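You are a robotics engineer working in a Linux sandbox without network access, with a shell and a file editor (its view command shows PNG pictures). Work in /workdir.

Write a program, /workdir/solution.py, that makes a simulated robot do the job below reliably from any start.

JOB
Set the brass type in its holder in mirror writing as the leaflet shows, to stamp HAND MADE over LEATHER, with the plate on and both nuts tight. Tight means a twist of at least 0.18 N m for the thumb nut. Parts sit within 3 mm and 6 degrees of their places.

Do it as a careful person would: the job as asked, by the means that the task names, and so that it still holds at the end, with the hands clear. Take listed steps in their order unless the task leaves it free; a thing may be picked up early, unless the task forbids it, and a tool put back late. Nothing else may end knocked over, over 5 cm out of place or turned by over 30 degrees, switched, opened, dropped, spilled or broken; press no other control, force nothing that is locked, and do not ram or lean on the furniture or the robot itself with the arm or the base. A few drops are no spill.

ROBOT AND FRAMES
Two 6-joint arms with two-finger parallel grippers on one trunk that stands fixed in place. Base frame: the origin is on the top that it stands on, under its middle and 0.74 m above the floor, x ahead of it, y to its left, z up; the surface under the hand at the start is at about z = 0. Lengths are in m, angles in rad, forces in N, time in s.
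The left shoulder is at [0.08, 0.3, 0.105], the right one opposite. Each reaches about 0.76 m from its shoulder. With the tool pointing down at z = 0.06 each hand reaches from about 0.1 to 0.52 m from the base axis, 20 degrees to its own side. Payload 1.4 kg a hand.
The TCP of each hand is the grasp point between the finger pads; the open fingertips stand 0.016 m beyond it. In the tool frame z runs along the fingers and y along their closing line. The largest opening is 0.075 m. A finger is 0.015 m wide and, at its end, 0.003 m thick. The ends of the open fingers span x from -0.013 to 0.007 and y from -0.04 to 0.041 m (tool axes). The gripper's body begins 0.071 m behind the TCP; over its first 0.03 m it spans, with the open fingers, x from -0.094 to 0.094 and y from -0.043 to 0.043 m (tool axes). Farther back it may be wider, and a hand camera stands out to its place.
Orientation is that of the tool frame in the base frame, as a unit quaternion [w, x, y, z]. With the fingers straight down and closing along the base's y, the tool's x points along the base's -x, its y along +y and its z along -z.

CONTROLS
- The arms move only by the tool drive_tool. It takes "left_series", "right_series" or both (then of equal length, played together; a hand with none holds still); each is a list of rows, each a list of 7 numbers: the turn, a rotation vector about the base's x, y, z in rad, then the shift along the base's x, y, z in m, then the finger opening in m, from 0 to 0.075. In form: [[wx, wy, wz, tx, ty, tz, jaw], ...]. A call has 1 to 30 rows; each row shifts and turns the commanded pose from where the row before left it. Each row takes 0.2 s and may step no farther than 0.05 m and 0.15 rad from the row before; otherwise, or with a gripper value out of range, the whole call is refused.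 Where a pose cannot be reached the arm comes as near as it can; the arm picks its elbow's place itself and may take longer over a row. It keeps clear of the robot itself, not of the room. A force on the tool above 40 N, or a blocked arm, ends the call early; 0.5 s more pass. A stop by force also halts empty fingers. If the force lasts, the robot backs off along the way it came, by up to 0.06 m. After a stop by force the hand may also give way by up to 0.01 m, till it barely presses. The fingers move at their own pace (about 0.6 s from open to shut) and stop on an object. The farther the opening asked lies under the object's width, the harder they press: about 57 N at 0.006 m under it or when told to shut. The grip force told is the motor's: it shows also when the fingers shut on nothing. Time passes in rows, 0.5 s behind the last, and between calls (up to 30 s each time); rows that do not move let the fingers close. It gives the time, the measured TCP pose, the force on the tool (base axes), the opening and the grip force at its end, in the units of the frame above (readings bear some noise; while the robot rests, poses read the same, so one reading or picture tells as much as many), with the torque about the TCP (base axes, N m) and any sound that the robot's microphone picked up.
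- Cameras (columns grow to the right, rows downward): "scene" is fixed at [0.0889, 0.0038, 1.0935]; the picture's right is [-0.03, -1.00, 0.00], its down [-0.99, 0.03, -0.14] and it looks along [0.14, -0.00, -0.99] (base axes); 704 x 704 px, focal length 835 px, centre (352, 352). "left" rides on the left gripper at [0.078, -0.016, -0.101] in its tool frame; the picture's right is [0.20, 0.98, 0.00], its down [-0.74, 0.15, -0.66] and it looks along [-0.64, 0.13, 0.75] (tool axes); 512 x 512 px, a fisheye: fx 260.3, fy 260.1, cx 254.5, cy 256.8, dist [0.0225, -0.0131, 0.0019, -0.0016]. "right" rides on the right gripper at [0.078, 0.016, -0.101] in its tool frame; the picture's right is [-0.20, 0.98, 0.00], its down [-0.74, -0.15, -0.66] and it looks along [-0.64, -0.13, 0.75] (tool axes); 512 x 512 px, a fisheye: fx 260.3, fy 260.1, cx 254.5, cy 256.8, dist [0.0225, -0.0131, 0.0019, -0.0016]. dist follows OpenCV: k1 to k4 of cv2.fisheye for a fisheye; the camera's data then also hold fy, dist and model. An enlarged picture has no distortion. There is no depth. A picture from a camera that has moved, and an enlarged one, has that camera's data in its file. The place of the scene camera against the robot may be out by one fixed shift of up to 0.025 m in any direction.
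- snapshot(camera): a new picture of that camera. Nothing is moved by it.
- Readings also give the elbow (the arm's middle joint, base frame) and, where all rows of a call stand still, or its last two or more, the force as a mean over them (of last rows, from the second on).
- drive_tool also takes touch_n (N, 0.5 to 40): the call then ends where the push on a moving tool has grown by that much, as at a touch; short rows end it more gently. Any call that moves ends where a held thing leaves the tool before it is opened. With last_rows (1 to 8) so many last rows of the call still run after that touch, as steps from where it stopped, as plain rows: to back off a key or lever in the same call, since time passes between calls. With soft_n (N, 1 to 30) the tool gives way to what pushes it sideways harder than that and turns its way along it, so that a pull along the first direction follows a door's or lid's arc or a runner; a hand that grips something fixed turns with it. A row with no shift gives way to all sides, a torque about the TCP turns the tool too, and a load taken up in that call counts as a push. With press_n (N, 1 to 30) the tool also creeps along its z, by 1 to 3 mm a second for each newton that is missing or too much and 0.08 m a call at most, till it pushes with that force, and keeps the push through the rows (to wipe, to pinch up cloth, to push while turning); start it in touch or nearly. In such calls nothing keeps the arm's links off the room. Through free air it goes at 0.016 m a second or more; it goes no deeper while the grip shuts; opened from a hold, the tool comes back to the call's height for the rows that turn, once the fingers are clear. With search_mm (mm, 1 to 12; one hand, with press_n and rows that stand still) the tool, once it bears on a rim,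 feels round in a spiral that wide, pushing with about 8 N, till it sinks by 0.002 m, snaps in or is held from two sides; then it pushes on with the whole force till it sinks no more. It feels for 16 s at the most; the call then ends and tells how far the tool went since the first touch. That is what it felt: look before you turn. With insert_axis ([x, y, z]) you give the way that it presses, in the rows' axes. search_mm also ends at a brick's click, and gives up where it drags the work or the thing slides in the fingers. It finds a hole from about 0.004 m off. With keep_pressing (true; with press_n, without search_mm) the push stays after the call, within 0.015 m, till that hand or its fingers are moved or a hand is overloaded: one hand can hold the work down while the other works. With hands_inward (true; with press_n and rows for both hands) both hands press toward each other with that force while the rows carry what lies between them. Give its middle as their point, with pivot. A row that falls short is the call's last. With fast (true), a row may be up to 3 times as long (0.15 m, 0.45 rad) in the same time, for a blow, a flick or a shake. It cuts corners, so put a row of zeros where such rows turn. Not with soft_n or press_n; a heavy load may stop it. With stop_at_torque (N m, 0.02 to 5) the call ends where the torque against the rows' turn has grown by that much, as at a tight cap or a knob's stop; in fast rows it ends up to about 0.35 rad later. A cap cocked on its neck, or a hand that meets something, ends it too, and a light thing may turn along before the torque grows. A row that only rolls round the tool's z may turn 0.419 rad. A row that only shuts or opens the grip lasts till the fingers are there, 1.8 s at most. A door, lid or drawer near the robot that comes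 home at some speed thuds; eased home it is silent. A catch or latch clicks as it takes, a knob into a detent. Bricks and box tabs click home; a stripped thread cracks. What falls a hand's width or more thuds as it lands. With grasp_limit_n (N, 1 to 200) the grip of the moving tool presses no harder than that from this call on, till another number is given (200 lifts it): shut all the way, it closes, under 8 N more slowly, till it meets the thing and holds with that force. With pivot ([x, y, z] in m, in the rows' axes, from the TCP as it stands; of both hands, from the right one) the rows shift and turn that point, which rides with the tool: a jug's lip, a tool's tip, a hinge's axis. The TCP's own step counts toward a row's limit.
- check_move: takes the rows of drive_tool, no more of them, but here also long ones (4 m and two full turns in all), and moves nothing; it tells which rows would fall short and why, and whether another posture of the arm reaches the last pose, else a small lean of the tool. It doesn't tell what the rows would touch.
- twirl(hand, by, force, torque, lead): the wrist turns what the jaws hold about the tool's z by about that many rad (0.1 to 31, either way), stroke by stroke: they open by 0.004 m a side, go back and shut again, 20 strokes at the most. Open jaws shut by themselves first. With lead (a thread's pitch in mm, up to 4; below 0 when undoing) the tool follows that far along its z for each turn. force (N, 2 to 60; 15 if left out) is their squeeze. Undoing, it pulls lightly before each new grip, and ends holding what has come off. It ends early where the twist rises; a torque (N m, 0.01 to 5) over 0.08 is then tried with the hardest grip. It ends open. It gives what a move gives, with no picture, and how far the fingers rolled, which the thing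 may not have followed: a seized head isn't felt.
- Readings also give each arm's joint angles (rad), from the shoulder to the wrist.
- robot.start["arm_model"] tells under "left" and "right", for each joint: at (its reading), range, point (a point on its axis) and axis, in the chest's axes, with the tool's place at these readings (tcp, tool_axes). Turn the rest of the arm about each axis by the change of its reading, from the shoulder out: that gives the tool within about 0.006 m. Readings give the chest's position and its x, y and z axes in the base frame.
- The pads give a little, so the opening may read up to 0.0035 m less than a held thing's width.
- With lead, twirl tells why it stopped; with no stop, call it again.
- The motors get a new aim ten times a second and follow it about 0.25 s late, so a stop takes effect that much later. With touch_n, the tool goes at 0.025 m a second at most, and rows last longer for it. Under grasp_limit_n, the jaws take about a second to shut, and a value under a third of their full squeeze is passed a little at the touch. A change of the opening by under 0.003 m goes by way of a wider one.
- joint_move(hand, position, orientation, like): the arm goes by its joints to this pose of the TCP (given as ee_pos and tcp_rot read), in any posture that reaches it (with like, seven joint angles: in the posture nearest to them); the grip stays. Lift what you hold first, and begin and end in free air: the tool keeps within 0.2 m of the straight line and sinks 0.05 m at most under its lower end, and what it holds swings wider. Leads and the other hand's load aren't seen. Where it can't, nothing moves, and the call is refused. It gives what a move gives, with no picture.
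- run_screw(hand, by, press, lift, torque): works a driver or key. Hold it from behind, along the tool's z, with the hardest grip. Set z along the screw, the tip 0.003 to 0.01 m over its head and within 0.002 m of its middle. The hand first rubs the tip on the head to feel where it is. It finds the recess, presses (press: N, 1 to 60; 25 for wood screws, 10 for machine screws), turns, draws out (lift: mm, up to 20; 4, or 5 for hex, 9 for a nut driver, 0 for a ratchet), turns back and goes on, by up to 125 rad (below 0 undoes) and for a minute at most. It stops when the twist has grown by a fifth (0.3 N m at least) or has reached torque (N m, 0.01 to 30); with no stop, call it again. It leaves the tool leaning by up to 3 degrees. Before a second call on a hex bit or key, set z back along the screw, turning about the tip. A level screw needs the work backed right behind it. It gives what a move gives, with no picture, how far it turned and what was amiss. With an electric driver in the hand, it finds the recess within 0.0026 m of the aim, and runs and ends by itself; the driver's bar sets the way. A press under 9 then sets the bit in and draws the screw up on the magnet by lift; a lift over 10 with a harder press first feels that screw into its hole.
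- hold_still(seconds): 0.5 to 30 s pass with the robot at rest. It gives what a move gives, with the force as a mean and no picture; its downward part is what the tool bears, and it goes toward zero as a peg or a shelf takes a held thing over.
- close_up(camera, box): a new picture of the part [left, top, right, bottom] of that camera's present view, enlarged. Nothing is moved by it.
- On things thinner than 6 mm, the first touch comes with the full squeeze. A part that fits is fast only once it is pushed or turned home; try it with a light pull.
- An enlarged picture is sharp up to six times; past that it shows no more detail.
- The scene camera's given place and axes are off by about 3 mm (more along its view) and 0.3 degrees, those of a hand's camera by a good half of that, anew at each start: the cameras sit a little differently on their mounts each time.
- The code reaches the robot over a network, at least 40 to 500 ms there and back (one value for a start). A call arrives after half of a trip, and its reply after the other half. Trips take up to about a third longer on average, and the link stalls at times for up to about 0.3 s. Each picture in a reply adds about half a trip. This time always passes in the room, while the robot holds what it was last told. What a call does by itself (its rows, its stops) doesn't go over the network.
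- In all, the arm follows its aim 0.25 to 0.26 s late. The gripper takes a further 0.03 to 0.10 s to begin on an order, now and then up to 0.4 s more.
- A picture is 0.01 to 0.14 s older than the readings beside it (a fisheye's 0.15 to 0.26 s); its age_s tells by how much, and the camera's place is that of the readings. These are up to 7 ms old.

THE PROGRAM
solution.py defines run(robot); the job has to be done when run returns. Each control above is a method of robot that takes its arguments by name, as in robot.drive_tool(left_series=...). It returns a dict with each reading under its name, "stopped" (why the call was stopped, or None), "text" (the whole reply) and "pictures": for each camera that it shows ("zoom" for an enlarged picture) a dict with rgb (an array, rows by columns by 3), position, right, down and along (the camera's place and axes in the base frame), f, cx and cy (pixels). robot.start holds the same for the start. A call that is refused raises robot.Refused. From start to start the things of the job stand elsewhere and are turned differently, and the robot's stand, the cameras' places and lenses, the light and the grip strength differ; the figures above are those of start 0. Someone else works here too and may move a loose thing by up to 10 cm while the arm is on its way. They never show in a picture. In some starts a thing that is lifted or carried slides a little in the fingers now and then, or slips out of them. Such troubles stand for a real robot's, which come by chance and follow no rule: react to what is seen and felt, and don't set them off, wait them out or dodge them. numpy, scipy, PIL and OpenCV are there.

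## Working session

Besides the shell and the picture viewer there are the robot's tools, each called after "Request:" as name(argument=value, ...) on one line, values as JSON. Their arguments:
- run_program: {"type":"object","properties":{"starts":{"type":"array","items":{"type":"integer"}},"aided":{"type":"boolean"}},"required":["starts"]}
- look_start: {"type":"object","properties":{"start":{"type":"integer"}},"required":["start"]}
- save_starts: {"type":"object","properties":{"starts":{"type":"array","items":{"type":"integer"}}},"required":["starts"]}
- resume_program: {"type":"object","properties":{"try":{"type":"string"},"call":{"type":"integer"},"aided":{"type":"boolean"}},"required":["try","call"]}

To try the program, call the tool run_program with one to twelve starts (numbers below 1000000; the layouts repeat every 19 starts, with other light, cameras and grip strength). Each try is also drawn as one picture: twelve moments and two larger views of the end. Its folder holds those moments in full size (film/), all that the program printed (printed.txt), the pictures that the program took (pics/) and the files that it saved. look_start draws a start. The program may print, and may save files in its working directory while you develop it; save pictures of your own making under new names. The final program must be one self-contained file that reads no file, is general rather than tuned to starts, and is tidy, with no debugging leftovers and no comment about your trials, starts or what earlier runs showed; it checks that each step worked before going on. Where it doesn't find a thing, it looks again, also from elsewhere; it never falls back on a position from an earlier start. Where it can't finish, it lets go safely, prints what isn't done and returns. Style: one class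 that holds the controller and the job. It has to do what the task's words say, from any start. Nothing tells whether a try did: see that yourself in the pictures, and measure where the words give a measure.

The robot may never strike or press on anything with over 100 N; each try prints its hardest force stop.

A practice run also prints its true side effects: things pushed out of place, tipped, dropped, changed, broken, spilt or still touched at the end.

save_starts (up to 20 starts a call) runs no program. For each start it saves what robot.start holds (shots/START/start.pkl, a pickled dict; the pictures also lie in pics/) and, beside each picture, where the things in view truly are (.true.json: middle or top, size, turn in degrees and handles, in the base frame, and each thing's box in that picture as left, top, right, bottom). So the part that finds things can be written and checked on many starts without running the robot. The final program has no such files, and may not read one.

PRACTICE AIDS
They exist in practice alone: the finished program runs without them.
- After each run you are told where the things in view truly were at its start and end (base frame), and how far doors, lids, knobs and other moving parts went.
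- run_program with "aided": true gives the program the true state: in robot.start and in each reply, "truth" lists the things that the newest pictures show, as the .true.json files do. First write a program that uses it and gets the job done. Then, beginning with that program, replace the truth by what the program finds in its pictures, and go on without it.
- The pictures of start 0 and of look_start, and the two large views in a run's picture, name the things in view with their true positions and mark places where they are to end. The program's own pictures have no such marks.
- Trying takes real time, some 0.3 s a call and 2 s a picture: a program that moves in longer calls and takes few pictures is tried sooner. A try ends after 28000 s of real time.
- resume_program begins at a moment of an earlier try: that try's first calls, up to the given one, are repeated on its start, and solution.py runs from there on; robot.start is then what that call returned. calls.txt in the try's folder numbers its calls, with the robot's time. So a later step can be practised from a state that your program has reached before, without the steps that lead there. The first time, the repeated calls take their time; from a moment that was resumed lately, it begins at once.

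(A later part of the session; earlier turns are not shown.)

```bash
cd /workdir; cat src/c_vision.py src/d_arm.py src/e_find.py
```

```text
# ---------------------------------------------------------------- fitting models to pictures

def view_of(picture):
    """A picture with its camera; the camera's pose is the one that was read until it is corrected."""
    u, _, vt = np.linalg.svd(np.c_[picture["right"], picture["down"], picture["along"]])
    rgb, read = np.asarray(picture["rgb"]), pose(u @ vt, picture["position"])
    return Record(rgb=rgb, smooth=cv2.GaussianBlur(rgb.astype(np.float32), (0, 0), 0.7), size=np.array(rgb.shape[1::-1]),
                  read=read, pose=read, blockers=[], dist=picture.get("dist"),
                  focal=np.array([picture["f"], picture.get("fy", picture["f"])]),
                  centre=np.array([picture["cx"], picture["cy"]]) - 0.5)


def pixels(view, points):
    points = (points - view.pose[:3, 3]) @ view.pose[:3, :3]
    xy, z = points[..., :2], points[..., 2:]
    if view.dist is None:
        return view.centre + view.focal * xy / np.maximum(z, 1e-3)
    r = np.linalg.norm(xy, axis=-1, keepdims=True) + 1e-12
    t = np.arctan2(r, z)
    return view.centre + view.focal * xy / r * t * np.polyval([*view.dist[::-1], 1], np.minimum(t, 1.3) ** 2)


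def in_view(view, uv, border=4):
    return ((uv > border) & (uv < view.size - border)).all(-1)


def in_sight(view, points, border=4):
    return in_view(view, pixels(view, points), border) & ~hidden(view.blockers, points, view.pose[:3, 3])


def pixel_size(view, point):
    """The width of a pixel at this point, in metres."""
    return (point - view.pose[:3, 3]) @ view.pose[:3, 2] / view.focal[0]


def along_ray(view, point, z):
    """Where the ray through the point has the height z."""
    eye = view.pose[:3, 3]
    return eye + (point - eye) * (z - eye[2]) / (point[2] - eye[2])


def in_frame(view, T):
    """The view with the world moved by T."""
    return changed(view, pose=T @ view.pose, blockers=placed(T, view.blockers))


def sample(image, uv):
    uv = uv.astype(np.float32)
    return cv2.remap(image, uv[..., 0], uv[..., 1], cv2.INTER_LINEAR, borderMode=cv2.BORDER_REPLICATE)


def flatten(view, plane, low, high, cell, masks=()):
    """The picture laid out on a plane's x (columns) and y (rows), and which cells it shows past these solids."""
    x, y = np.meshgrid(np.arange(low[0], high[0], cell), np.arange(low[1], high[1], cell))
    points = apply(plane, np.dstack([x, y, 0 * x]))
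    uv, masked = pixels(view, points), hidden(masks, points.reshape(-1, 3), view.pose[:3, 3]).reshape(x.shape)
    blur = 0.4 * cell / max(pixel_size(view, apply(plane, [x.mean(), y.mean(), 0])), cell / 20)
    image = cv2.GaussianBlur(view.smooth, (0, 0), blur) if blur > 0.6 else view.smooth
    return sample(image, uv), in_view(view, uv, 1) & ~masked


def seen_edges(view, shape, T):
    """The model's edge points in sight, their directions, and how exactly each can be placed."""
    eye, bulge = apply(inv(T), view.pose[:3, 3]), shape.bulge
    across = unit(np.cross(shape.along, eye - shape.points))
    outward = (across * unit(bulge)).sum(1, keepdims=True)
    outline = abs(outward) > 0.7
    exact = (abs(outward[:, 0]) > 0.9) | ~bulge.any(1)      # beside a face seen edge-on, metal mirrors what is behind
    radius = np.linalg.norm(bulge, axis=1, keepdims=True)
    points = shape.points + outline * (radius * np.sign(outward) * across - bulge) + shape.aside * across
    seen = ~hidden(shape.cores, points, eye) & (abs((unit(eye - points) * shape.along).sum(1)) < 0.97)
    seen &= ~shape.drawn | (unit(eye - points)[:, 2] > 0.2)
    for k, shaft in enumerate(shape.shafts):
        sunk = shape.shaft_of == k
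        p = points[sunk]
        seen[sunk] = distance([shaft], p + (eye - p) * p[:, 2:] / (p[:, 2:] - eye[2])) < -0.0003
    seen[seen] = in_sight(view, apply(T, points[seen]))
    return points[seen], shape.along[seen], np.where(exact[seen], 1.0, 0.1)


def edge_maps(image, shown):
    """For eight directions, how clearly an edge runs that way at each cell (0 to 1)."""
    root = np.sqrt(image + 10)
    gx, gy = (cv2.Sobel(root, cv2.CV_32F, *d) / 4 for d in ((1, 0), (0, 1)))
    xx, xy, yy = (gx * gx).sum(2), (gx * gy).sum(2), (gy * gy).sum(2)
    shown = cv2.erode(shown.astype(np.uint8), np.ones((3, 3)))
    maps = []
    for a in np.arange(8) * np.pi / 8:
        lead = np.maximum(math.cos(2 * a) * (yy - xx) - 2 * math.sin(2 * a) * xy, 0)
        maps.append(cv2.GaussianBlur(shown * (lead / (xx + yy + 0.12)) ** 2, (0, 0), 0.8))
    return np.array(maps, np.float32)


def search(view, shape, poses, reach, cell, keep=4, most=120, alone=0.0, masks=()):
    """Slides each pose by up to reach, level with the first; gives the best few as (score, pose).

    With alone, a place scores by how much better it fits than those that far from it.
    """
    level, eye = shift(z=poses[0][2, 3]), view.pose[:3, 3]

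    def drop(p):
        return (p + (eye - p) * (p[:, 2:] - level[2, 3]) / np.minimum(p[:, 2:] - eye[2], -0.01))[:, :2]

    drawn = []
    for T in poses:
        points, along, _ = seen_edges(view, shape, T)
        if len(points) >= 12:
            pick = np.linspace(0, len(points) - 1, min(most, len(points))).astype(int)
            p = drop(apply(T, points[pick]))
            d = drop(apply(T, points[pick] + 1e-4 * along[pick])) - p
            drawn.append((T, p, np.round(np.arctan2(d[:, 1], d[:, 0]) * 8 / np.pi).astype(int) % 8))
    if not drawn:
        return []
    n = int(reach / cell)
    spots = np.vstack([p for _, p, _ in drawn])
    low, high = spots.min(0) - n * cell, spots.max(0) + (n + 2) * cell
    if (high - low).max() > 1500 * cell:
        return []
    maps, found = edge_maps(*flatten(view, level, low, high, cell, masks)), []
    for T, p, directions in drawn:
        scores = np.zeros((2 * n + 1, 2 * n + 1), np.float32)
        for direction, (i, j) in zip(directions, np.round((p - low) / cell).astype(int)):
            scores += maps[direction, j - n:j + n + 1, i - n:i + n + 1]
        stretch = (eye[2] - T[2, 3]) / (eye[2] - level[2, 3]) * cell
        if alone:
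            m = round(alone / cell)
            wide = np.pad(cv2.dilate(scores, np.ones((3, 3))), m, "edge")
            scores -= np.max([wide[j:j + 2 * n + 1, i:i + 2 * n + 1]
                              for i, j in np.round(ring(m, 24, (m, m))).astype(int)], axis=0)
        _, score, _, (i, j) = cv2.minMaxLoc(scores)
        found.append((score / len(p), shift((i - n) * stretch, (j - n) * stretch) @ T))
    best, some = [], shape.points[::9]
    for score, T in sorted(found, key=lambda f: -f[0]):
        if len(best) < keep and all(abs(apply(T, some) - apply(B, some)).max() > 5 * cell for _, B in best):
            best.append((score, T))
    return best


def measure_edges(view, T, points, along, exact, width):
    """For each point: how far off the nearest edge lies (m), how clear and exact it is, and how a twist moves it."""
    if not len(points):
        return np.zeros(0), np.zeros(0), np.zeros(0), np.zeros((0, 6))
    uv = pixels(view, apply(T, points))
    slope = np.stack([pixels(view, apply(T, points + 1e-6 * e)) - uv for e in np.eye(3)], 2) * 1e6
    tangent = unit(np.einsum("nij,nj->ni", slope, along))
    normal = tangent[:, ::-1] * [-1, 1]
    pull = np.einsum("ni,nij->nj", normal, slope)
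    size = pixel_size(view, apply(T, points.mean(0)))
    sigma = max(width / size, 1.0)
    step = max(0.5, sigma / 5)
    s = np.arange(-14, 15) * step
    line = uv[:, None] + s[:, None] * normal[:, None]
    profile = sum(sample(view.smooth, line + k * step * tangent[:, None]) for k in (-3, -1, 1, 3)) / 4
    rise = np.linalg.norm(profile[:, 2:] - profile[:, :-2], axis=2)
    strength = rise[:, 1:-1] / np.sqrt(profile[:, 2:-2].max(2) + 10)
    peak = (rise[:, 1:-1] >= rise[:, :-2]) & (rise[:, 1:-1] > rise[:, 2:])
    clear = peak * strength ** 2 / (strength ** 2 + 0.5 ** 2)
    k, n = (clear * np.exp(-0.5 * (s[2:-2] / sigma) ** 2)).argmax(1), np.arange(len(uv))
    a, b, c = rise[n, k], rise[n, k + 1], rise[n, k + 2]
    offset = s[k + 2] + step * np.clip(0.5 * (a - c) / np.minimum(a - 2 * b + c, -1e-6), -1, 1)
    return offset * size, clear[n, k], exact, np.c_[pull, np.cross(points, pull)] * size


def refine(views, shape, T, prior, width, expected=None):
    """Draws the model on to the edges in the views, from up to about width away.

    prior is the covariance of the pose round expected. Gives the pose, its covariance
    and the share of the model's edges that were found.
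    """
    expected = T if expected is None else expected
    fine = max(0.00018, min(pixel_size(v, T[:3, 3]) for v in views))
    widths, stiffness = np.geomspace(max(width, fine), fine, 5), np.linalg.inv(prior)
    for w in [widths[0], *widths, fine]:
        offset, clear, exact, J = map(np.concatenate,
                                      zip(*(measure_edges(v, T, *seen_edges(v, shape, T), w) for v in views)))
        if len(offset) < 12:
            return Record(pose=T, cov=prior, share=0.0, count=0)
        x, away = np.zeros(6), twist_of(inv(T) @ expected)
        for _ in range(4):
            trust = clear * (exact if w < 0.0005 else 1) / (1 + ((offset - J @ x) / (0.7 * w)) ** 2) ** 2 / w ** 2
            information = J.T @ (J * trust[:, None]) + stiffness
            x = np.linalg.solve(information, J.T @ (trust * offset) + stiffness @ away)
        T = T @ twist(x)
    found = (abs(offset - J @ x) < 1.2 * fine + 0.0003 * (1 - exact)) * np.minimum(clear / 0.3, 1)
    return Record(pose=T, cov=np.linalg.inv(information), share=float(found.mean()), count=len(offset))


def best_of(fits):
    return max(fits, key=lambda fit: fit.share, default=Record(share=0.0))


def upright_spread(T, metres, degrees):
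    """A covariance given along the world's axes, for a part with the pose T."""
    A = adjoint(pose(T[:3, :3].T))
    return A @ spread(metres, degrees) @ A.T


def sighted_spread(view, T, across, along, degrees):
    """A covariance given across and along the line of sight, for a part with the pose T."""
    A = adjoint(pose(T[:3, :3].T @ swing(UP, unit(view.pose[:3, 3] - T[:3, 3]))))
    return A @ spread((across, across, along), degrees) @ A.T
# ---------------------------------------------------------------- the arms
# Joint angles are zero with the upper arm upright, the forearm level and the fingers down.

SIDE = {"left": 1, "right": -1}
LINKS = np.array([(0.06, 0.3, 0.064), (0.02, 0, 0.041), (0, 0, 0.264), (0.245, 0, 0.06), (0, 0, -0.074), (0, 0, 0)])
JOINT_TURNS = (rz, ry, ry, ry, rx, rz)
WRIST_TO_TCP = np.array([-0.0441, 0, -0.1663])
LOWEST = np.array([-2.58, -1.536, -1.536, -3.107, -1.536, -2.059])
HIGHEST = np.array([2.58, 2.059, 1.483, -0.035, 1.536, 2.059])
# How far the true arm may be from its readings: joint zeros, sag, its base, its camera's mount.
JOINT_ERROR, SAG, BASE_ERROR, MOUNT_ERROR = slice(0, 6), slice(6, 9), slice(9, 15), slice(15, 21)
ERROR_SPREAD = np.r_[[0.035] * 6, [0.02] * 3, [0.018] * 3, [0.02] * 3, [0.0015] * 3, [0.004] * 3]


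def joint_frames(side, q):
    """The places of the six joints, and the tool's pose."""
    R, p, places = np.eye(3), np.zeros(3), []
    for link, joint_turn, a in zip(LINKS * [1, side, 1], JOINT_TURNS, q):
        p = p + R @ link
        R = R @ joint_turn(a)
        places.append(p)
    return np.array(places), pose(R @ DOWN, p + R @ WRIST_TO_TCP)


def joint_angles(side, T):
    """The joint angles for a pose of the tool; beyond its reach, those of the stretched arm."""
    M = T[:3, :3] @ DOWN
    x, y, z = T[:3, 3] - M @ WRIST_TO_TCP - (0.06, 0.3 * side, 0.105)
    heading = math.atan2(y, x)
    N = rz(-heading) @ M
    pitch = math.atan2(N[0, 2], N[2, 2])
    r, z = math.hypot(x, y) - 0.02 + 0.074 * math.sin(pitch), z + 0.074 * math.cos(pitch)
    upper, fore = 0.264, math.hypot(0.245, 0.06)
    bend = math.acos(min(1, max(-1, (r * r + z * z - upper ** 2 - fore ** 2) / (2 * upper * fore))))
    shoulder = math.atan2(r, z) - math.atan2(fore * math.sin(bend), upper + fore * math.cos(bend))
    elbow = bend - math.atan2(0.245, 0.06)
    return np.array([heading, shoulder, elbow, pitch - shoulder - elbow, math.asin(-N[1, 2]),
                     math.atan2(N[1, 0], N[1, 1])])


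def joint_error(q, error):
    """How far the joints truly are from their readings q."""
    pitch = q[1] + q[2] + q[3]
    hand = -0.15 * math.sin(pitch)
    forearm = 0.245 * math.cos(q[1] + q[2]) + 0.06 * math.sin(q[1] + q[2]) + hand
    levers = np.array([0.264 * math.sin(q[1]) + forearm - 0.35, forearm - 0.2, hand])
    return error[JOINT_ERROR] + np.r_[0, error[SAG] * levers, 0, 0]


def true_tool(arm, q, error=None):
    error = arm.error if error is None else error
    return twist(error[BASE_ERROR]) @ joint_frames(arm.side, q + joint_error(q, error))[1]


def true_camera(arm, q, error=None):
    error = arm.error if error is None else error
    return true_tool(arm, q, error) @ arm.mount @ twist(error[MOUNT_ERROR])


def readings_for(arm, T):
    """The joint readings at which the tool truly has the pose T."""
    q = joint_angles(arm.side, arm.from_world @ T)
    return q - joint_error(q, arm.error)


def leeway(q):
    """How far the arm is from its nearest limit, in rad."""
    return min((q - LOWEST).min(), (HIGHEST - q).min(), q[2] + 1.0)


def slopes(function, x):
    """A function's value and its derivatives."""
    value = function(x)
    return value, np.transpose([function(x + 1e-6 * e) - value for e in np.eye(len(x))]) * 1e6


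def sighting_error(arm, q, mark, seen, x):
    """The twist between a landmark as seen and as the arm's and the landmark's errors x have it."""
    return twist_of(inv(seen) @ inv(true_camera(arm, q, x[:-6])) @ mark.pose @ twist(x[-6:]))


def solve_arm(arm, marks, sightings):
    """Sets the arm's errors from sightings of landmarks; tells which of the sightings agree with them."""
    n = len(ERROR_SPREAD)
    prior = block_diag(np.diag(ERROR_SPREAD ** -2.0), *[np.linalg.inv(m.cov) for m in marks])
    x = np.r_[arm.error, np.zeros(6 * len(marks))]
    for tolerance in (1e6, 1e4, 300, 60, 20, 20):
        information, pull, agree = prior.copy(), -prior @ x, []
        for q, k, fit in sightings:
            slots = np.r_[:n, n + 6 * k:n + 6 * k + 6]
            error, J = slopes(lambda y: sighting_error(arm, q, marks[k], fit.pose, y), x[slots])
            A = adjoint(inv(fit.pose) @ inv(arm.mount))
            weight = np.linalg.inv(16 * fit.cov + A @ spread(0.0005, 0.15) @ A.T)
            agree.append(error @ weight @ error < 40)
            weight /= 1 + error @ weight @ error / tolerance
            information[np.ix_(slots, slots)] += J.T @ weight @ J
            pull[slots] -= J.T @ weight @ error
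        x += np.linalg.solve(information, pull)
    arm.error, arm.from_world = x[:n], inv(twist(x[BASE_ERROR]))
    return agree
# ---------------------------------------------------------------- finding the parts

AT_REST = ((0.003, 0.003, 0.001), (0.8, 0.8, 6))     # the doubt (m, degrees) about a part on a known floor
FROM_HAND = ((0.004, 0.004, 0.002), (1, 1, 6))


def resting(corners, R, xy, floor):
    """The pose of a part with the turn R that stands on the floor."""
    return pose(R, (*xy[:2], floor - (corners @ R[2]).min()))


def headings(R, span, step):
    return [rz(a) @ R for a in np.radians(np.arange(0, span, step))]


def levelled(T):
    """The nearest pose with its z straight up."""
    return pose(swing(T[:3, 2], UP) @ T[:3, :3], T[:3, 3])


def beyond(T, half, points):
    """How far the points lie outside a rectangle round the pose T (below zero inside it)."""
    return (abs(apply(inv(T), points)[..., :2]) - half).max(-1)


def glyph_images(cell=0.0004, half=0.0068):
    n, images = round(2 * half / cell), {}
    for letter, outlines in OUTLINES.items():
        image = np.zeros((8 * n, 8 * n), np.float32)
        cv2.fillPoly(image, [np.round((o + half) / cell * 8).astype(np.int32) for o in outlines], 1.0)
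        images[letter] = cv2.GaussianBlur(cv2.resize(image, (n, n), interpolation=cv2.INTER_AREA), (0, 0), 0.8)
    return images


GLYPH_IMAGES = glyph_images()


def read_letter(view, T):
    """The letters that a piece's face may bear, as (likeness, letter, pose), the likeliest first."""
    found = []
    for quarter in range(4):
        turned = T @ pose(rz(quarter * np.pi / 2))
        face, _ = flatten(view, turned @ shift(z=PIECE_FACE), (-0.0078, -0.0078), (0.0079, 0.0079), 0.0004)
        found += [(float(cv2.matchTemplate(face[..., 0] + face[..., 1], glyph, cv2.TM_CCOEFF_NORMED).max()),
                   letter, turned) for letter, glyph in GLYPH_IMAGES.items()]
    return sorted(found, key=lambda f: -f[0])


def brassiness(image):
    """How much each colour is like brass, or like brass that glares (0 to 1)."""
    red, green, blue = np.moveaxis(image, -1, 0)
    yellow = np.clip(((red - blue) / (red + green + blue + 40) - 0.02) / 0.05, 0, 1) * (green > 0.6 * red)
    return np.maximum(yellow, np.clip((np.minimum(red, green) - 200) / 25, 0, 1))


def colours(view, points):
    return sample(view.smooth, pixels(view, points)[None])[0]


def brass_spots(view, low, high):
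    """The middles of the piece-sized patches of brass between two corners of the table."""
    level, cell = shift(z=0.02), 0.002
    image, shown = flatten(view, level, low, high, cell, view.blockers)
    brass = brassiness(image) * shown
    near, around = cv2.GaussianBlur(brass, (0, 0), 3), cv2.blur(brass, (41, 41))
    j, i = np.nonzero((near == cv2.dilate(near, np.ones((7, 7)))) & (near > 0.2) & (around < 0.45))
    return at_height(np.c_[i, j] * cell + low, 0.02)[np.argsort(-near[j, i])]


def brass_match(view, T):
    """How much of a piece's outline is filled with brass, and how much of the strip round it."""
    eye = view.pose[:3, 3]
    inside = apply(T, box_corners(*[np.linspace(-h, h, 5) for h in (0.0065, 0.0065, 0.0105)]))
    around = apply(T, box_corners(*[np.linspace(-h, h, 7) for h in (0.0105, 0.0115, 0.015)]))
    around = around[~hidden(placed(T, PIECES[None].solids, 0.001), 2 * around - eye, eye)]
    shown = [points[in_sight(view, points)] for points in (inside, around)]
    return [float(brassiness(colours(view, points)).mean()) if len(points) else 0.0 for points in shown]


def fit_piece(view, T, prior, width):
    """Fits a piece near the pose T, with its letter if that can be read; its score tells how well."""
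    fit = refine([view], PIECES[None], T, upright_spread(T, *prior), width)
    fit.letter, bonus = None, 0.0
    if fit.pose[:3, 2] @ unit(view.pose[:3, 3] - T[:3, 3]) > 0.35 and fit.share > 0.4:
        likeness, letter, _ = (guesses := read_letter(view, fit.pose))[0]
        bonus = 0.2 if likeness > 0.72 else -0.15
        if bonus > 0:
            fit = best_of(refine([view], PIECES[letter], B, upright_spread(B, *prior), width / 2)
                          for other, same, B in guesses[:4] if same == letter and other > likeness - 0.05)
            fit.letter = letter
    inside, outside = brass_match(view, fit.pose)
    fit.score = fit.share * min(1, inside / 0.3) * min(1, fit.count / 80) + bonus + 0.3 * (inside - 1) - 0.6 * outside
    return fit


def fit_nut(view, T, prior, width):
    """Fits a nut near the pose T; its score tells how well, and how free of colour its upper half is."""
    fit = refine([view], NUT, T, upright_spread(T, *prior), width)
    upper = apply(fit.pose, at_height(ring(0.008), 0)) + 0.003 * UP
    colour = np.median(colours(view, upper), axis=0)
    tint = float(np.ptp(colour) / (colour.sum() + 40))
    fit.letter, fit.score = None, fit.share * min(1, fit.count / 80) - 4 * max(0, tint - 0.09)
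    return fit


def floor_under(slab, points):
    return np.where(beyond(slab, SLAB_HALF, points) < 0, SLAB_TOP, 0.0)


def floors_at(view, slab, spot, margin):
    """The heights on which a small part that shows at this spot may rest."""
    return [floor for floor, way in ((0.0, -1), (SLAB_TOP, 1))
            if way * beyond(slab, SLAB_HALF, along_ray(view, spot, floor + 0.01)) < margin]


def part_at(view, kind, spot, floors, reach, prior):
    """The piece or nut at rest that shows near this spot."""
    cell = max(min(pixel_size(view, spot), 0.0007), 0.0004, reach / 40)
    best = Record(score=-1.0)
    for turns in kind.turns:
        for floor in floors:
            poses = [resting(kind.corners, R, along_ray(view, spot, floor + 0.01), floor) for R in turns]
            for _, T in search(view, kind.shape, poses, reach, cell, 2, 80):
                best = max(best, kind.fit(view, T, prior, 2 * cell), key=lambda fit: fit.score)
        if best.score > 0.85 and best.letter:
            break
    return best


def nut_spots(view, low, high):
    """The places between two corners of the table where something shows a nut's outline, as (score, place)."""
    found, bare = [], changed(view, blockers=[])
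    counts = np.ceil((high - low) / 0.09).astype(int)
    for middle in at_height((np.argwhere(np.ones(counts)) + 0.5) / counts * (high - low) + low, 0.012):
        for turns in NUT_KIND.turns:
            poses = [pose(R, middle) for R in turns]
            found += search(bare, NUT, poses, 0.05, max(0.0007, pixel_size(view, middle)), 2, 70, alone=0.011)
    return [(score, T[:3, 3]) for score, T in found if score > 0.1 and in_sight(view, T[None, :3, 3] + 0.005 * UP)[0]]


def small_parts(views, slab):
    """The pieces and the likely nuts that the views show, each between its corners low and high."""
    parts = []

    def add(view, kind, spot, reach, least):
        eye = view.pose[:3, 3]
        if not hidden([s for p in parts for s in placed(p.pose, p.kind.shape.solids, 0.003)], 2 * spot[None] - eye, eye)[0]:
            fit = part_at(view, kind, spot, floors_at(view, slab, spot, 0.006), reach, AT_REST)
            if fit.score > least and all(apart(fit.pose, p.pose) > 0.015 for p in parts):
                parts.append(Record(kind=kind, pose=fit.pose, letter=fit.letter, score=fit.score, view=view))

    for view in views:
        for spot in brass_spots(view, view.low, view.high):
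            add(view, PIECE_KIND, spot, 0.014, 0.55)
    spots = [(score, spot, view) for view in views for score, spot in nut_spots(view, view.low, view.high)]
    for score, spot, view in sorted(spots, key=lambda s: -s[0])[:40]:
        add(view, NUT_KIND, spot, 0.005, 0.68)
    return parts


def find_slab(view):
    """The slab, as high or low as it seems to the camera."""
    poses = [pose(rz(np.radians(a)), (0.33, 0, SLAB_TOP + dz)) for dz in (0, -0.015, 0.015) for a in range(-110, -69)]
    return best_of(refine([view], SLAB, T, spread(0.015, (0.1, 0.1, 2)), 0.006)
                   for _, T in search(view, SLAB, poses, 0.25, 0.004))


def find_leaflet(view, slab):
    poses = [slab @ pose(rz(np.radians(a)), (0, 0.18, -SLAB_TOP)) for a in range(-15, 16)]
    return best_of(refine([view], LEAFLET, T, spread((0.02, 0.02, 0.001), (0.5, 0.2, 2)), 0.005)
                   for _, T in search(view, LEAFLET, poses, 0.15, 0.004))


def bedded(view, slab, T):
    """The holder that shows at T, as it comes to rest on the slab, the mat or both."""
    bottom = box_corners(np.linspace(-0.14, 0.14, 57), np.linspace(-0.033, 0.033, 9), (0,))
    for _ in range(2):
        T = levelled(T)
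        points = apply(T, bottom)
        plane = linprog([0, 0, 1], -at_height((points - T[:3, 3])[:, :2], 1), -floor_under(slab, points),
                        bounds=(None, None)).x
        T = pose(swing(UP, unit(np.r_[-plane[:2], 1])) @ T[:3, :3], along_ray(view, T[:3, 3], plane[2] + HOLDER_THICKNESS))
    return T


def find_long_part(view, tiles, shape, slab, height, span):
    """The fits of the holder or the plate, level or tilted."""
    fits = []
    poses = [pose(R, (*slab[:2, 3], height)) for R in headings(np.eye(3), 180, 1.5)]
    for _, T in search(changed(view, blockers=[]), shape, poses, 0.36, 0.003, 8, masks=view.blockers):
        coarse = refine([view], shape, T, spread((0.01, 0.01, 0.008), (3, 4, 2)), 0.004)
        near = [tile for tile in tiles if in_view(tile, pixels(tile, apply(coarse.pose, shape.points))).mean() > 0.15]
        for R in headings(np.eye(3), span, 180) if near and coarse.share > 0.3 else ():
            B = coarse.pose @ pose(R)
            fits.append(refine(near, shape, B, spread((0.01, 0.01, 0.005), (3, 4, 2)), 0.0015))
            fits[-1].views = near
    return [fit for fit in fits if fit.count > 0.2 * len(shape.points)]


def find_near(view, shape, T, metres, degrees, tries):
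    """A large part that is about that far from the pose T."""
    guesses = np.r_[np.zeros((1, 4)), np.random.default_rng(0).normal(size=(tries, 4))]
    poses = [shift(z=metres * g[0]) @ T @ pose(turn(np.radians(degrees) * g[1:])) for g in guesses]
    cell = max(pixel_size(view, T[:3, 3]), metres / 8)
    return best_of(refine([view], shape, B, spread(metres, degrees), 2.5 * cell, T)
                   for _, B in search(view, shape, poses, 3 * metres, cell, 2 + tries // 40))


def blueness(view, T):
    """How blue the plate's middle bar is, if it has the pose T."""
    red, green, blue = colours(view, apply(T, box_corners(np.linspace(-0.1, 0.1, 15), (0,), (0,)))).T
    return float(np.median((blue - red) / (red + green + blue + 40)))


def fit_plate(view, T, prior, width):
    fit = refine([view], PLATE, T, upright_spread(T, *prior), width)
    fit.letter, fit.score = None, fit.share
    return fit
```

```bash
cd /workdir; cat src/f_hand.py src/g_motion.py
```

```text
# ---------------------------------------------------------------- the hand and its grips

WIDE_OPEN, FINGERTIP = 0.075, 0.0158
PAD = np.array([0.0, 0.0, 0.0115])      # the middle of what the fingertips pinch, in the tool's frame
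FRICTION = np.array([0.002, 0.003, 0.002, 0.003, 0.003, 0.003])     # how far each joint trails its command
HOVER = 0.045                           # from how high the hand comes down on a place
LOOKOUT = 0.033                         # at what height it stops on the way, to look
GAP = 0.011                             # how much wider than a part the fingers open
PITCHES = np.radians([-29, -24, -13, 0, 7, 14, 21, 29, 37, 44, 51])         # above zero the camera's side is lowered

# One finger, shut; the rest of the hand as balls (x, y, z, radius).
FINGER = np.array([(x, y, FINGERTIP - h) for h in (0, 0.005, 0.01, 0.016, 0.024, 0.033, 0.044, 0.056)
                   for x in np.linspace(-0.005 - 0.9 * h, 0.007, 3 + int(h / 0.008))
                   for y in (0, np.interp(h, (0, 0.028, 0.065), (0.0023, 0.007, 0.022)))])
FINGER_SOLID = hull(FINGER)
PALM = np.array([(x, y, -0.066, 0.017) for x in np.linspace(-0.095, 0, 5) for y in (-0.032, 0, 0.032)]
                + [(0.08, y, -0.105, 0.03) for y in (-0.008, 0.008)] + [(0.04, 0, -0.1, 0.025)]
                + [(-0.044, 0, z, 0.04) for z in (-0.11, -0.14, -0.17)])
FLOOR = np.array([[0.0, 0.0, 1.0, 0.0]])
POLE = [cylinder(0.05, (0, 0.048)), cylinder(0.036, (0, 0.11)), box((-0.35, 0.022), (-0.025, 0.025), (0.1, 0.8))]
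ARM_BASES = {side: [cylinder(0.05, (0, 0.145), (0.06, 0.3 * side))] for side in SIDE.values()}


def finger_solids(tool, opening):
    return [(FINGER_SOLID * [1, s, 1, 1]) @ inv(tool @ shift(y=s * opening / 2)) for s in (1, -1)]


def arm_balls(arm, q, opening):
    """The hand and forearm in the world, as middles and radii."""
    places, tool = joint_frames(arm.side, q + joint_error(q, arm.error))
    finger = FINGER + [0, opening / 2, 0]
    points = np.r_[apply(tool, np.r_[finger, finger * [1, -1, 1], PALM[:, :3]]), np.linspace(places[2], places[3], 6)]
    return apply(inv(arm.from_world), points), np.r_[np.zeros(2 * len(finger)), PALM[:, 3], [0.045] * 6]


def arm_solids(arm):
    """The links of an arm where it stands."""
    places, tool = joint_frames(arm.side, arm.q)
    cube = box_corners(*[(-0.04, 0.04)] * 3)
    links = [hull(np.r_[a + cube, b + cube]) for a, b in zip(places[1:4], places[2:5])]
    return links + placed(tool, [box((-0.11, 0.11), (-0.06, 0.06), (-0.2, 0.02))])


def grips_on(kind, R):
    """The tool's poses, in the part's frame, for taking a part that rests with the turn R."""
    grips, up = [], R[2]
    lowest = (kind.corners @ up).min() + kind.floor_gap
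    for axis, width, pinch, doubt in kind.holds:
        for y, pitch in itertools.product((axis, -axis), PITCHES) if abs(axis @ up) < 0.3 else ():
            z = -unit(up - y * (y @ up))
            tool = np.c_[np.cross(y, z), y, z] @ ry(-pitch)
            T = pose(tool, pinch - tool @ PAD)
            tip = apply(T, box_corners((-0.005, 0.007), (-width / 2, width / 2), (FINGERTIP,)))
            T[:3, 3] -= z * max(0, lowest - (tip @ up).min())
            grips.append(Record(pose=T, approach=T, width=width, opening=width + GAP,
                                cost=doubt + 0.5 * (pitch - kind.best_pitch) ** 2))
            grips[-1].plain = grips[-1]
    return grips


def cramped_grips(grips, up):
    """The grips made off the middle, higher or askew; the closing fingers then square the part up."""
    found = []
    for grip, aside, higher, skew, lean in itertools.product(grips, (0, 0.004, -0.004), (0, 0.003),
                                                             (0, 0.3, -0.3), (0, 0.28, -0.28)):
        level = np.cross(grip.pose[:3, 1], up)
        T = shift(*aside * level + higher * up) @ grip.pose
        pad = shift(*apply(T, PAD))
        found.append(changed(grip, pose=T, approach=pad @ pose(turn(skew * up) @ turn(lean * level)) @ inv(pad) @ T,
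                             opening=grip.opening + 0.008 * (abs(skew) + abs(lean)),
                             cost=grip.cost + 60 * (abs(aside) + higher) + abs(skew) + 1.5 * abs(lean)))
    return found


def settings_down(kind, stage, grip):
    """The part's poses for letting go at a stage: level, or tipped so far that the hand need not lean too much."""
    tool = stage.pose[:3, :3] @ grip[:3, :3]
    if abs(tool[2, 1]) > 0.25:
        return []
    pitch = math.atan2(-tool[2, 0], -tool[2, 2])
    most = 0.1 if stage.rest else abs(grip[:2, 1]) @ kind.tips
    tips = {pitch - min(max(pitch, low), high) for low, high in np.radians([(-20, 40), (-27, 44), (-33, 47)])}
    return [resting(kind.corners, turn(tool[:, 1] * tip) @ stage.pose[:3, :3], stage.pose[:3, 3], stage.floor)
            for tip in tips if abs(tip) < most]


def kind_of(name, shape, corners, fit, rests, spans, holds, **more):
    """A kind of part. Each hold is a closing line, the width along it, the point to pinch and a cost."""
    low, high = corners.min(0), corners.max(0)
    kind = Record(name=name, shape=shape, corners=corners, fit=fit, rests=rests, box=box(*zip(low, high)),
                  turns=[headings(R, span, 10) for R, span in zip(rests, spans)],
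                  cloud=box_corners(*[np.linspace(a, b, 2 + int((b - a) / 0.014)) for a, b in zip(low, high)]),
                  holds=[(np.array(axis, float), width, np.array(pinch), cost) for axis, width, pinch, cost in holds],
                  **more)
    kind.grips = [grips_on(kind, R) for R in rests]
    return kind


# Heights over a part's seat: at entry it first meets the holder, at inside it is surely in, at release it is let go.
# Tipped about its x or y by up to tips, it falls on to its base. The hand seats it at one of the pitches between leans.
PIECE_KIND = kind_of("piece", PIECES[None], PIECE_CORNERS, fit_piece, PIECE_RESTS, (180, 360, 360, 180),
                     [((0, 1, 0), 0.0159, (0, 0, 0.0065), 0), ((1, 0, 0), 0.0159, (0, 0, 0.0055), 0.1),
                      ((0, 0, 1), 0.0253, (0, 0, 0), 0.3)],
                     floor_gap=0.0025, best_pitch=0.2, tips=(0.5, 0.39), leans=(-0.3, 0.56),
                     entry=POCKET_DEPTH, inside=0.0045, release=0.003)
NUT_KIND = kind_of("nut", NUT, NUT_CORNERS, fit_nut, NUT_RESTS, (10, 180),
                   [((*xy, 0), 2 * NUT_RADIUS, (0, 0, 0), 0) for xy in ring(1, 12)[:6]]
                   + [((0, 0, 1), 2 * NUT_HALF, (0, 0, 0), 0.3)],
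                   floor_gap=0.003, best_pitch=0.0, tips=(0.7, 0.7), leans=(-0.08, 0.08),
                   entry=0.0085, inside=0.0095, release=0.006)
PLATE_KIND = kind_of("plate", PLATE, box_corners((-0.138, 0.138), (-0.0292, 0.0292), (-PLATE_THICKNESS, 0)),
                     fit_plate, [np.eye(3)], (180,),
                     [((0, 1, 0), 2 * PLATE_HALF[1], (x, 0, -0.002), 8 * abs(x)) for x in (0, -0.03, 0.03)],
                     floor_gap=-0.002, best_pitch=0.05, tips=(0.05, 0.05), leans=(-0.45, 0.56),
                     entry=0.0175, inside=0.0095, release=0.004)


def shape_of(part):
    return PIECES[part.letter] if part.kind is PIECE_KIND else part.kind.shape


# A piece is eased into its pocket by one corner. Each step: how far toward that corner along x and y,
# how high over the seat, and what share of the full lean.
EASING = [(-0.001, -0.0015, 0.012, 0.5), (-0.002, -0.003, 0.012, 1), (-0.002, -0.003, 0.009, 1), (-0.002, -0.003, 0.006, 1),
          (0.0, -0.001, 0.006, 1), (0.0015, 0.001, 0.006, 1), (0.003, 0.003, 0.006, 1), (0.005, 0.005, 0.006, 1),
          (0.005, 0.005, 0.006, 1), (0.004, 0.004, 0.005, 0.67), (0.0033, 0.0033, 0.004, 0.33), (0.0025, 0.0025, 0.0025, 0),
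          (0, 0, 0.001, 0)]


def eased(seat, corner, x, y, z, lean):
    """A piece's pose on the holder at one step of EASING toward the corner (the signs of x and y)."""
    foot = shift(*seat[:3, 3]) @ shift(z=PIECE_BOTTOM)
    R = rx(-0.14 * lean * corner[1]) @ ry(0.12 * lean * corner[0])
    return foot @ pose(R, (x * corner[0], y * corner[1], z)) @ inv(foot) @ seat


# The seats on the holder.
PLATE_SEAT = shift(z=PLATE_THICKNESS + 0.0005)
NUT_SEATS = {stud: shift(*stud, PLATE_SEAT[2, 3] + NUT_HALF) for stud in STUDS}
PIECE_SEATS = {pocket: shift(*pocket, -POCKET_DEPTH - PIECE_BOTTOM) for pocket in POCKETS}
HALF_TURN = pose(rz(np.pi))
SAME_HALF_TURNED = ("H", "N", "*")
PIECES_IN_ALL = len(POCKETS) + 3        # the leaflet says that three are left over
MOST_FAILURES = 12


class Trouble(Exception):
    """A step has not worked; the table has to be looked over again."""


class TypeSetter:
    """Sets the type, puts the plate on and tightens the nuts.

    The world is the scene camera's frame. Each arm is calibrated against it with its own camera,
    and every grip and insertion is aimed from a fresh picture of that camera.
    """

    def __init__(self, robot):
        self.robot = robot
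        self.arms = [Record(name=name, side=side, error=np.zeros(len(ERROR_SPREAD)), from_world=np.eye(4),
                            lead=np.zeros(6), jaw=WIDE_OPEN, held=None, parked=False, calibrated=False,
                            lens=view_of(robot.start["pictures"][name])) for name, side in SIDE.items()]
        self.take_readings(robot.start)
        for arm in self.arms:
            arm.aim, arm.mount = arm.q, inv(true_tool(arm, arm.q)) @ arm.lens.read
        self.slab = self.leaflet = self.holder = self.plate = None
        self.scene_shift = np.eye(4)
        self.parts = []             # the loose pieces and nuts
        self.filled = set()         # the pockets that hold their piece
        self.plate_on = False
        self.nuts_on = {}           # for each stud with a nut, whether that is tight
        self.unrest = 0.0           # grows with each failure, so that plans vary
        self.random = np.random.default_rng(0)

    # ------------------------------------------------------------ moving

    def take_readings(self, reply):
        for arm in self.arms:
            R = Rotation.from_quat(np.roll(reply[arm.name + "_tcp_rot"], -1)).as_matrix()
            arm.q = joint_angles(arm.side, pose(R, reply[arm.name + "_ee_pos"]))
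            arm.width = reply[arm.name + "_grip_width"]
        return reply

    def rows_for(self, arm, path, rest=1):
        """The rows that take the arm from its aim through the path, leading each joint by its friction."""
        poses = [joint_frames(arm.side, arm.aim + arm.lead)[1]]
        for q in path:
            arm.lead, arm.aim = np.clip(arm.lead + 1.5 * (q - arm.aim), -FRICTION, FRICTION), q
            poses.append(joint_frames(arm.side, q + arm.lead)[1])
        poses += poses[-1:] * rest
        return [np.r_[turn_of(B[:3, :3] @ A[:3, :3].T), B[:3, 3] - A[:3, 3], arm.jaw].tolist()
                for A, B in zip(poses, poses[1:])]

    def follow(self, arm, path, rest=1, **options):
        """Drives along a path of joint readings; tells whether it came to the end without a stop."""
        rows, arm.parked = self.rows_for(arm, path, rest), False
        for first in range(0, len(rows), 30):
            reply = self.take_readings(self.robot.drive_tool(**{arm.name + "_series": rows[first:first + 30]}, **options))
            if arm.held and arm.jaw == 0 and arm.width < arm.held.width - 0.007:
                note("slip", said(reply), true_tool(arm, arm.q)[:3, 3].round(3))
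                arm.held, arm.aim = None, arm.q
                raise Trouble("a part slipped out of the fingers")
            if reply["stopped"]:
                note("stopped", reply["stopped"], reply[arm.name + "_contact_force"])
                arm.aim = arm.q
                return False
        return True

    def move(self, arm, T, step=0.012, **options):
        """Takes the tool straight to the pose T."""
        start = true_tool(arm, arm.aim)
        way = twist_of(inv(start) @ T)
        n = math.ceil(max(np.linalg.norm(way[:3]) / step, np.linalg.norm(way[3:]) / 0.1, 1))
        first, last = readings_for(arm, start) - arm.aim, readings_for(arm, T)
        path = [readings_for(arm, start @ twist(way * k / n)) - first * (1 - k / n) for k in range(1, n)]
        return self.follow(arm, [*path, last], **options)

    @staticmethod
    def descent(arm, T, height):
        """The joint readings on a way down to that height over T that ends with each joint moving one set way.

        So the joints' friction leaves the same offset each time, and a measured miss can be aimed off.
        """
        heights = np.linspace(HOVER - 0.008, height, 2 + int((HOVER - 0.008 - height) / 0.011))
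        top, *path = [readings_for(arm, shift(z=z) @ T) for z in (HOVER, *heights)]
        way = np.where(top - path[0] > -0.002, 1, -1)
        return [path[0] + way * np.maximum(abs(top - path[0]), 0.014), *path]

    def hover(self, arm, T, opening=None):
        """Brings the hand over the pose T, to where it can look."""
        top, *path = self.descent(arm, T, LOOKOUT)
        self.travel(arm, top, opening, path)
        arm.aim = arm.q

    def come_down(self, arm, T, height=0.0):
        """Draws straight up from close by and comes down anew, to that height over the pose T."""
        path, here = self.descent(arm, T, height), true_tool(arm, arm.aim)
        rise = max(0.0, T[2, 3] + LOOKOUT - here[2, 3])
        up = [readings_for(arm, shift(z=z) @ here) for z in np.linspace(0, rise, 1 + int(rise / 0.01))[1:]]
        if not self.follow(arm, up + self.joint_path(arm, [[arm.aim, *up][-1], path[0]]) + path[1:]):
            raise Trouble("the hand was stopped on its way down")

    def lift(self, arm, height, step=0.012):
        if not self.move(arm, shift(z=height) @ true_tool(arm, arm.aim), step):
            raise Trouble("the hand was stopped as it rose")

    def grip(self, arm, opening):
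        arm.jaw = opening
        self.follow(arm, [], rest=2)

    @staticmethod
    def joint_path(arm, corners):
        """Joint readings from corner to corner, in steps that a row can take."""
        path = []
        for a, b in zip(corners, corners[1:]):
            poses = [joint_frames(arm.side, q)[1] for q in np.linspace(a, b, 7)]
            steps = np.array([twist_of(inv(A) @ B) for A, B in zip(poses, poses[1:])]).reshape(-1, 2, 3)
            n = math.ceil(6 * (np.linalg.norm(steps, axis=2) / (0.033, 0.125)).max())
            path += list(np.linspace(a, b, n + 1)[1:])
        return path

    @staticmethod
    def raised(arm, q, rise, pull):
        """The joint readings with the tool higher and drawn in toward the arm's base."""
        inward = min(pull, max(0.0, math.hypot(*joint_frames(arm.side, q)[1][:2, 3] - (0.06, 0.3 * arm.side)) - 0.25))
        T = shift(-inward * math.cos(q[0]), -inward * math.sin(q[0]), rise) @ joint_frames(arm.side, q)[1]
        return np.clip(joint_angles(arm.side, T), np.maximum(LOWEST + 0.1, [-9, -9, -0.9, -9, -9, -9]), HIGHEST - 0.1)

    def travel(self, arm, goal, opening=None, onward=()):
        """Goes to the joint readings goal by the way that keeps best clear of everything, and on through more."""
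        room, start = self.obstacles(arm), arm.q
        arm.aim, arm.jaw = start, arm.jaw if opening is None else opening
        width = arm.width if arm.held else max(arm.jaw, arm.width)
        ways = []
        for rise, pull in ((0, 0), (0.035, 0), (0.07, 0.04), (0.12, 0.1)):
            over = [self.raised(arm, q, rise, pull) for q in (start, goal)] if rise else []
            path = self.joint_path(arm, [start, *over, goal]) or [goal]
            free = np.array([self.clearance(arm, q, width, room, arm.held) for q in
                             np.r_[path, (np.r_[[start], path][:-1] + path) / 2]])
            ways.append((100 * (np.maximum(0.022 - free, 0) ** 2).sum() + 0.2 * rise, free.min(), path))
        _, least, path = min(ways, key=lambda way: way[0])
        note("travel", arm.name, len(path), "least %.3f" % least)
        if least < min(0.0, self.clearance(arm, start, width, room, arm.held)) - 0.002:
            raise Trouble("there is no free way for the hand")
        if not self.follow(arm, [*path, *onward]) or apart(true_tool(arm, arm.q), true_tool(arm, arm.aim)) > 0.02:
            raise Trouble("the hand did not get where it was sent")

    @staticmethod
    def parking(arm):
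        heading = 1.8 * arm.side
        place = (0.06 + 0.37 * math.cos(heading), 0.3 * arm.side + 0.37 * math.sin(heading), 0.12)
        return joint_angles(arm.side, pose(rz(heading) @ ry(-0.3) @ DOWN, place))

    def swing_aside(self):
        """Takes both arms from where they start out to the sides."""
        paths = [self.joint_path(arm, [arm.q, self.parking(arm)]) for arm in self.arms]
        count = max(map(len, paths))
        self.take_readings(self.robot.drive_tool(**{arm.name + "_series": self.rows_for(arm, path, count - len(path))
                                                    for arm, path in zip(self.arms, paths)}))
        for arm in self.arms:
            arm.parked = True

    def park(self, but=None):
        """Takes the arms, but for that one, out to the sides."""
        for arm in self.arms:
            if arm is not but and not arm.parked:
                self.travel(arm, self.parking(arm))
                arm.parked = True

    # ------------------------------------------------------------ what is in the way

    def mounted(self):
        """The solids of what has been put on the holder, in its frame."""
        solids = [s for pocket in self.filled for s in placed(PIECE_SEATS[pocket], PIECES[None].solids)]
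        solids += placed(PLATE_SEAT, [PLATE_KIND.box]) * self.plate_on
        return solids + [s for stud in self.nuts_on for s in placed(NUT_SEATS[stud], [NUT_KIND.box])]

    def stands(self):
        """The solids of the arms' bases and of the pole between them."""
        bases = [s for arm in self.arms for s in placed(inv(arm.from_world), ARM_BASES[arm.side])]
        return bases + placed(shift(*np.mean([arm.error[BASE_ERROR][:2] for arm in self.arms], axis=0)), POLE)

    def solids(self, without=None):
        """All that stands on the table, apart from the arms and that part."""
        loose = [part for part in self.parts + [self.plate] * (not self.plate_on) if part and part is not without]
        solids = self.stands() + placed(self.slab, SLAB.solids) + placed(self.leaflet, LEAFLET.solids)
        solids += placed(self.holder, HOLDER.solids + self.mounted()) if self.holder is not None else []
        return solids + [s for part in loose for s in placed(part.pose, [part.kind.box])]

    def obstacles(self, arm=None, without=None):
        without = arm.held.part if arm and arm.held else without
        return stacked([FLOOR] + self.solids(without) + placed(self.slab, BARS))

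    @staticmethod
    def clearance(arm, q, opening, room, held=None):
        """How far the arm, and what it holds, is from the nearest obstacle."""
        points, radii = arm_balls(arm, q, opening)
        least = (gaps(room, points) - radii).min()
        if held:
            least = min(least, gaps(room, apply(true_tool(arm, q) @ held.pose, held.part.kind.cloud)).min())
        return float(least)
```

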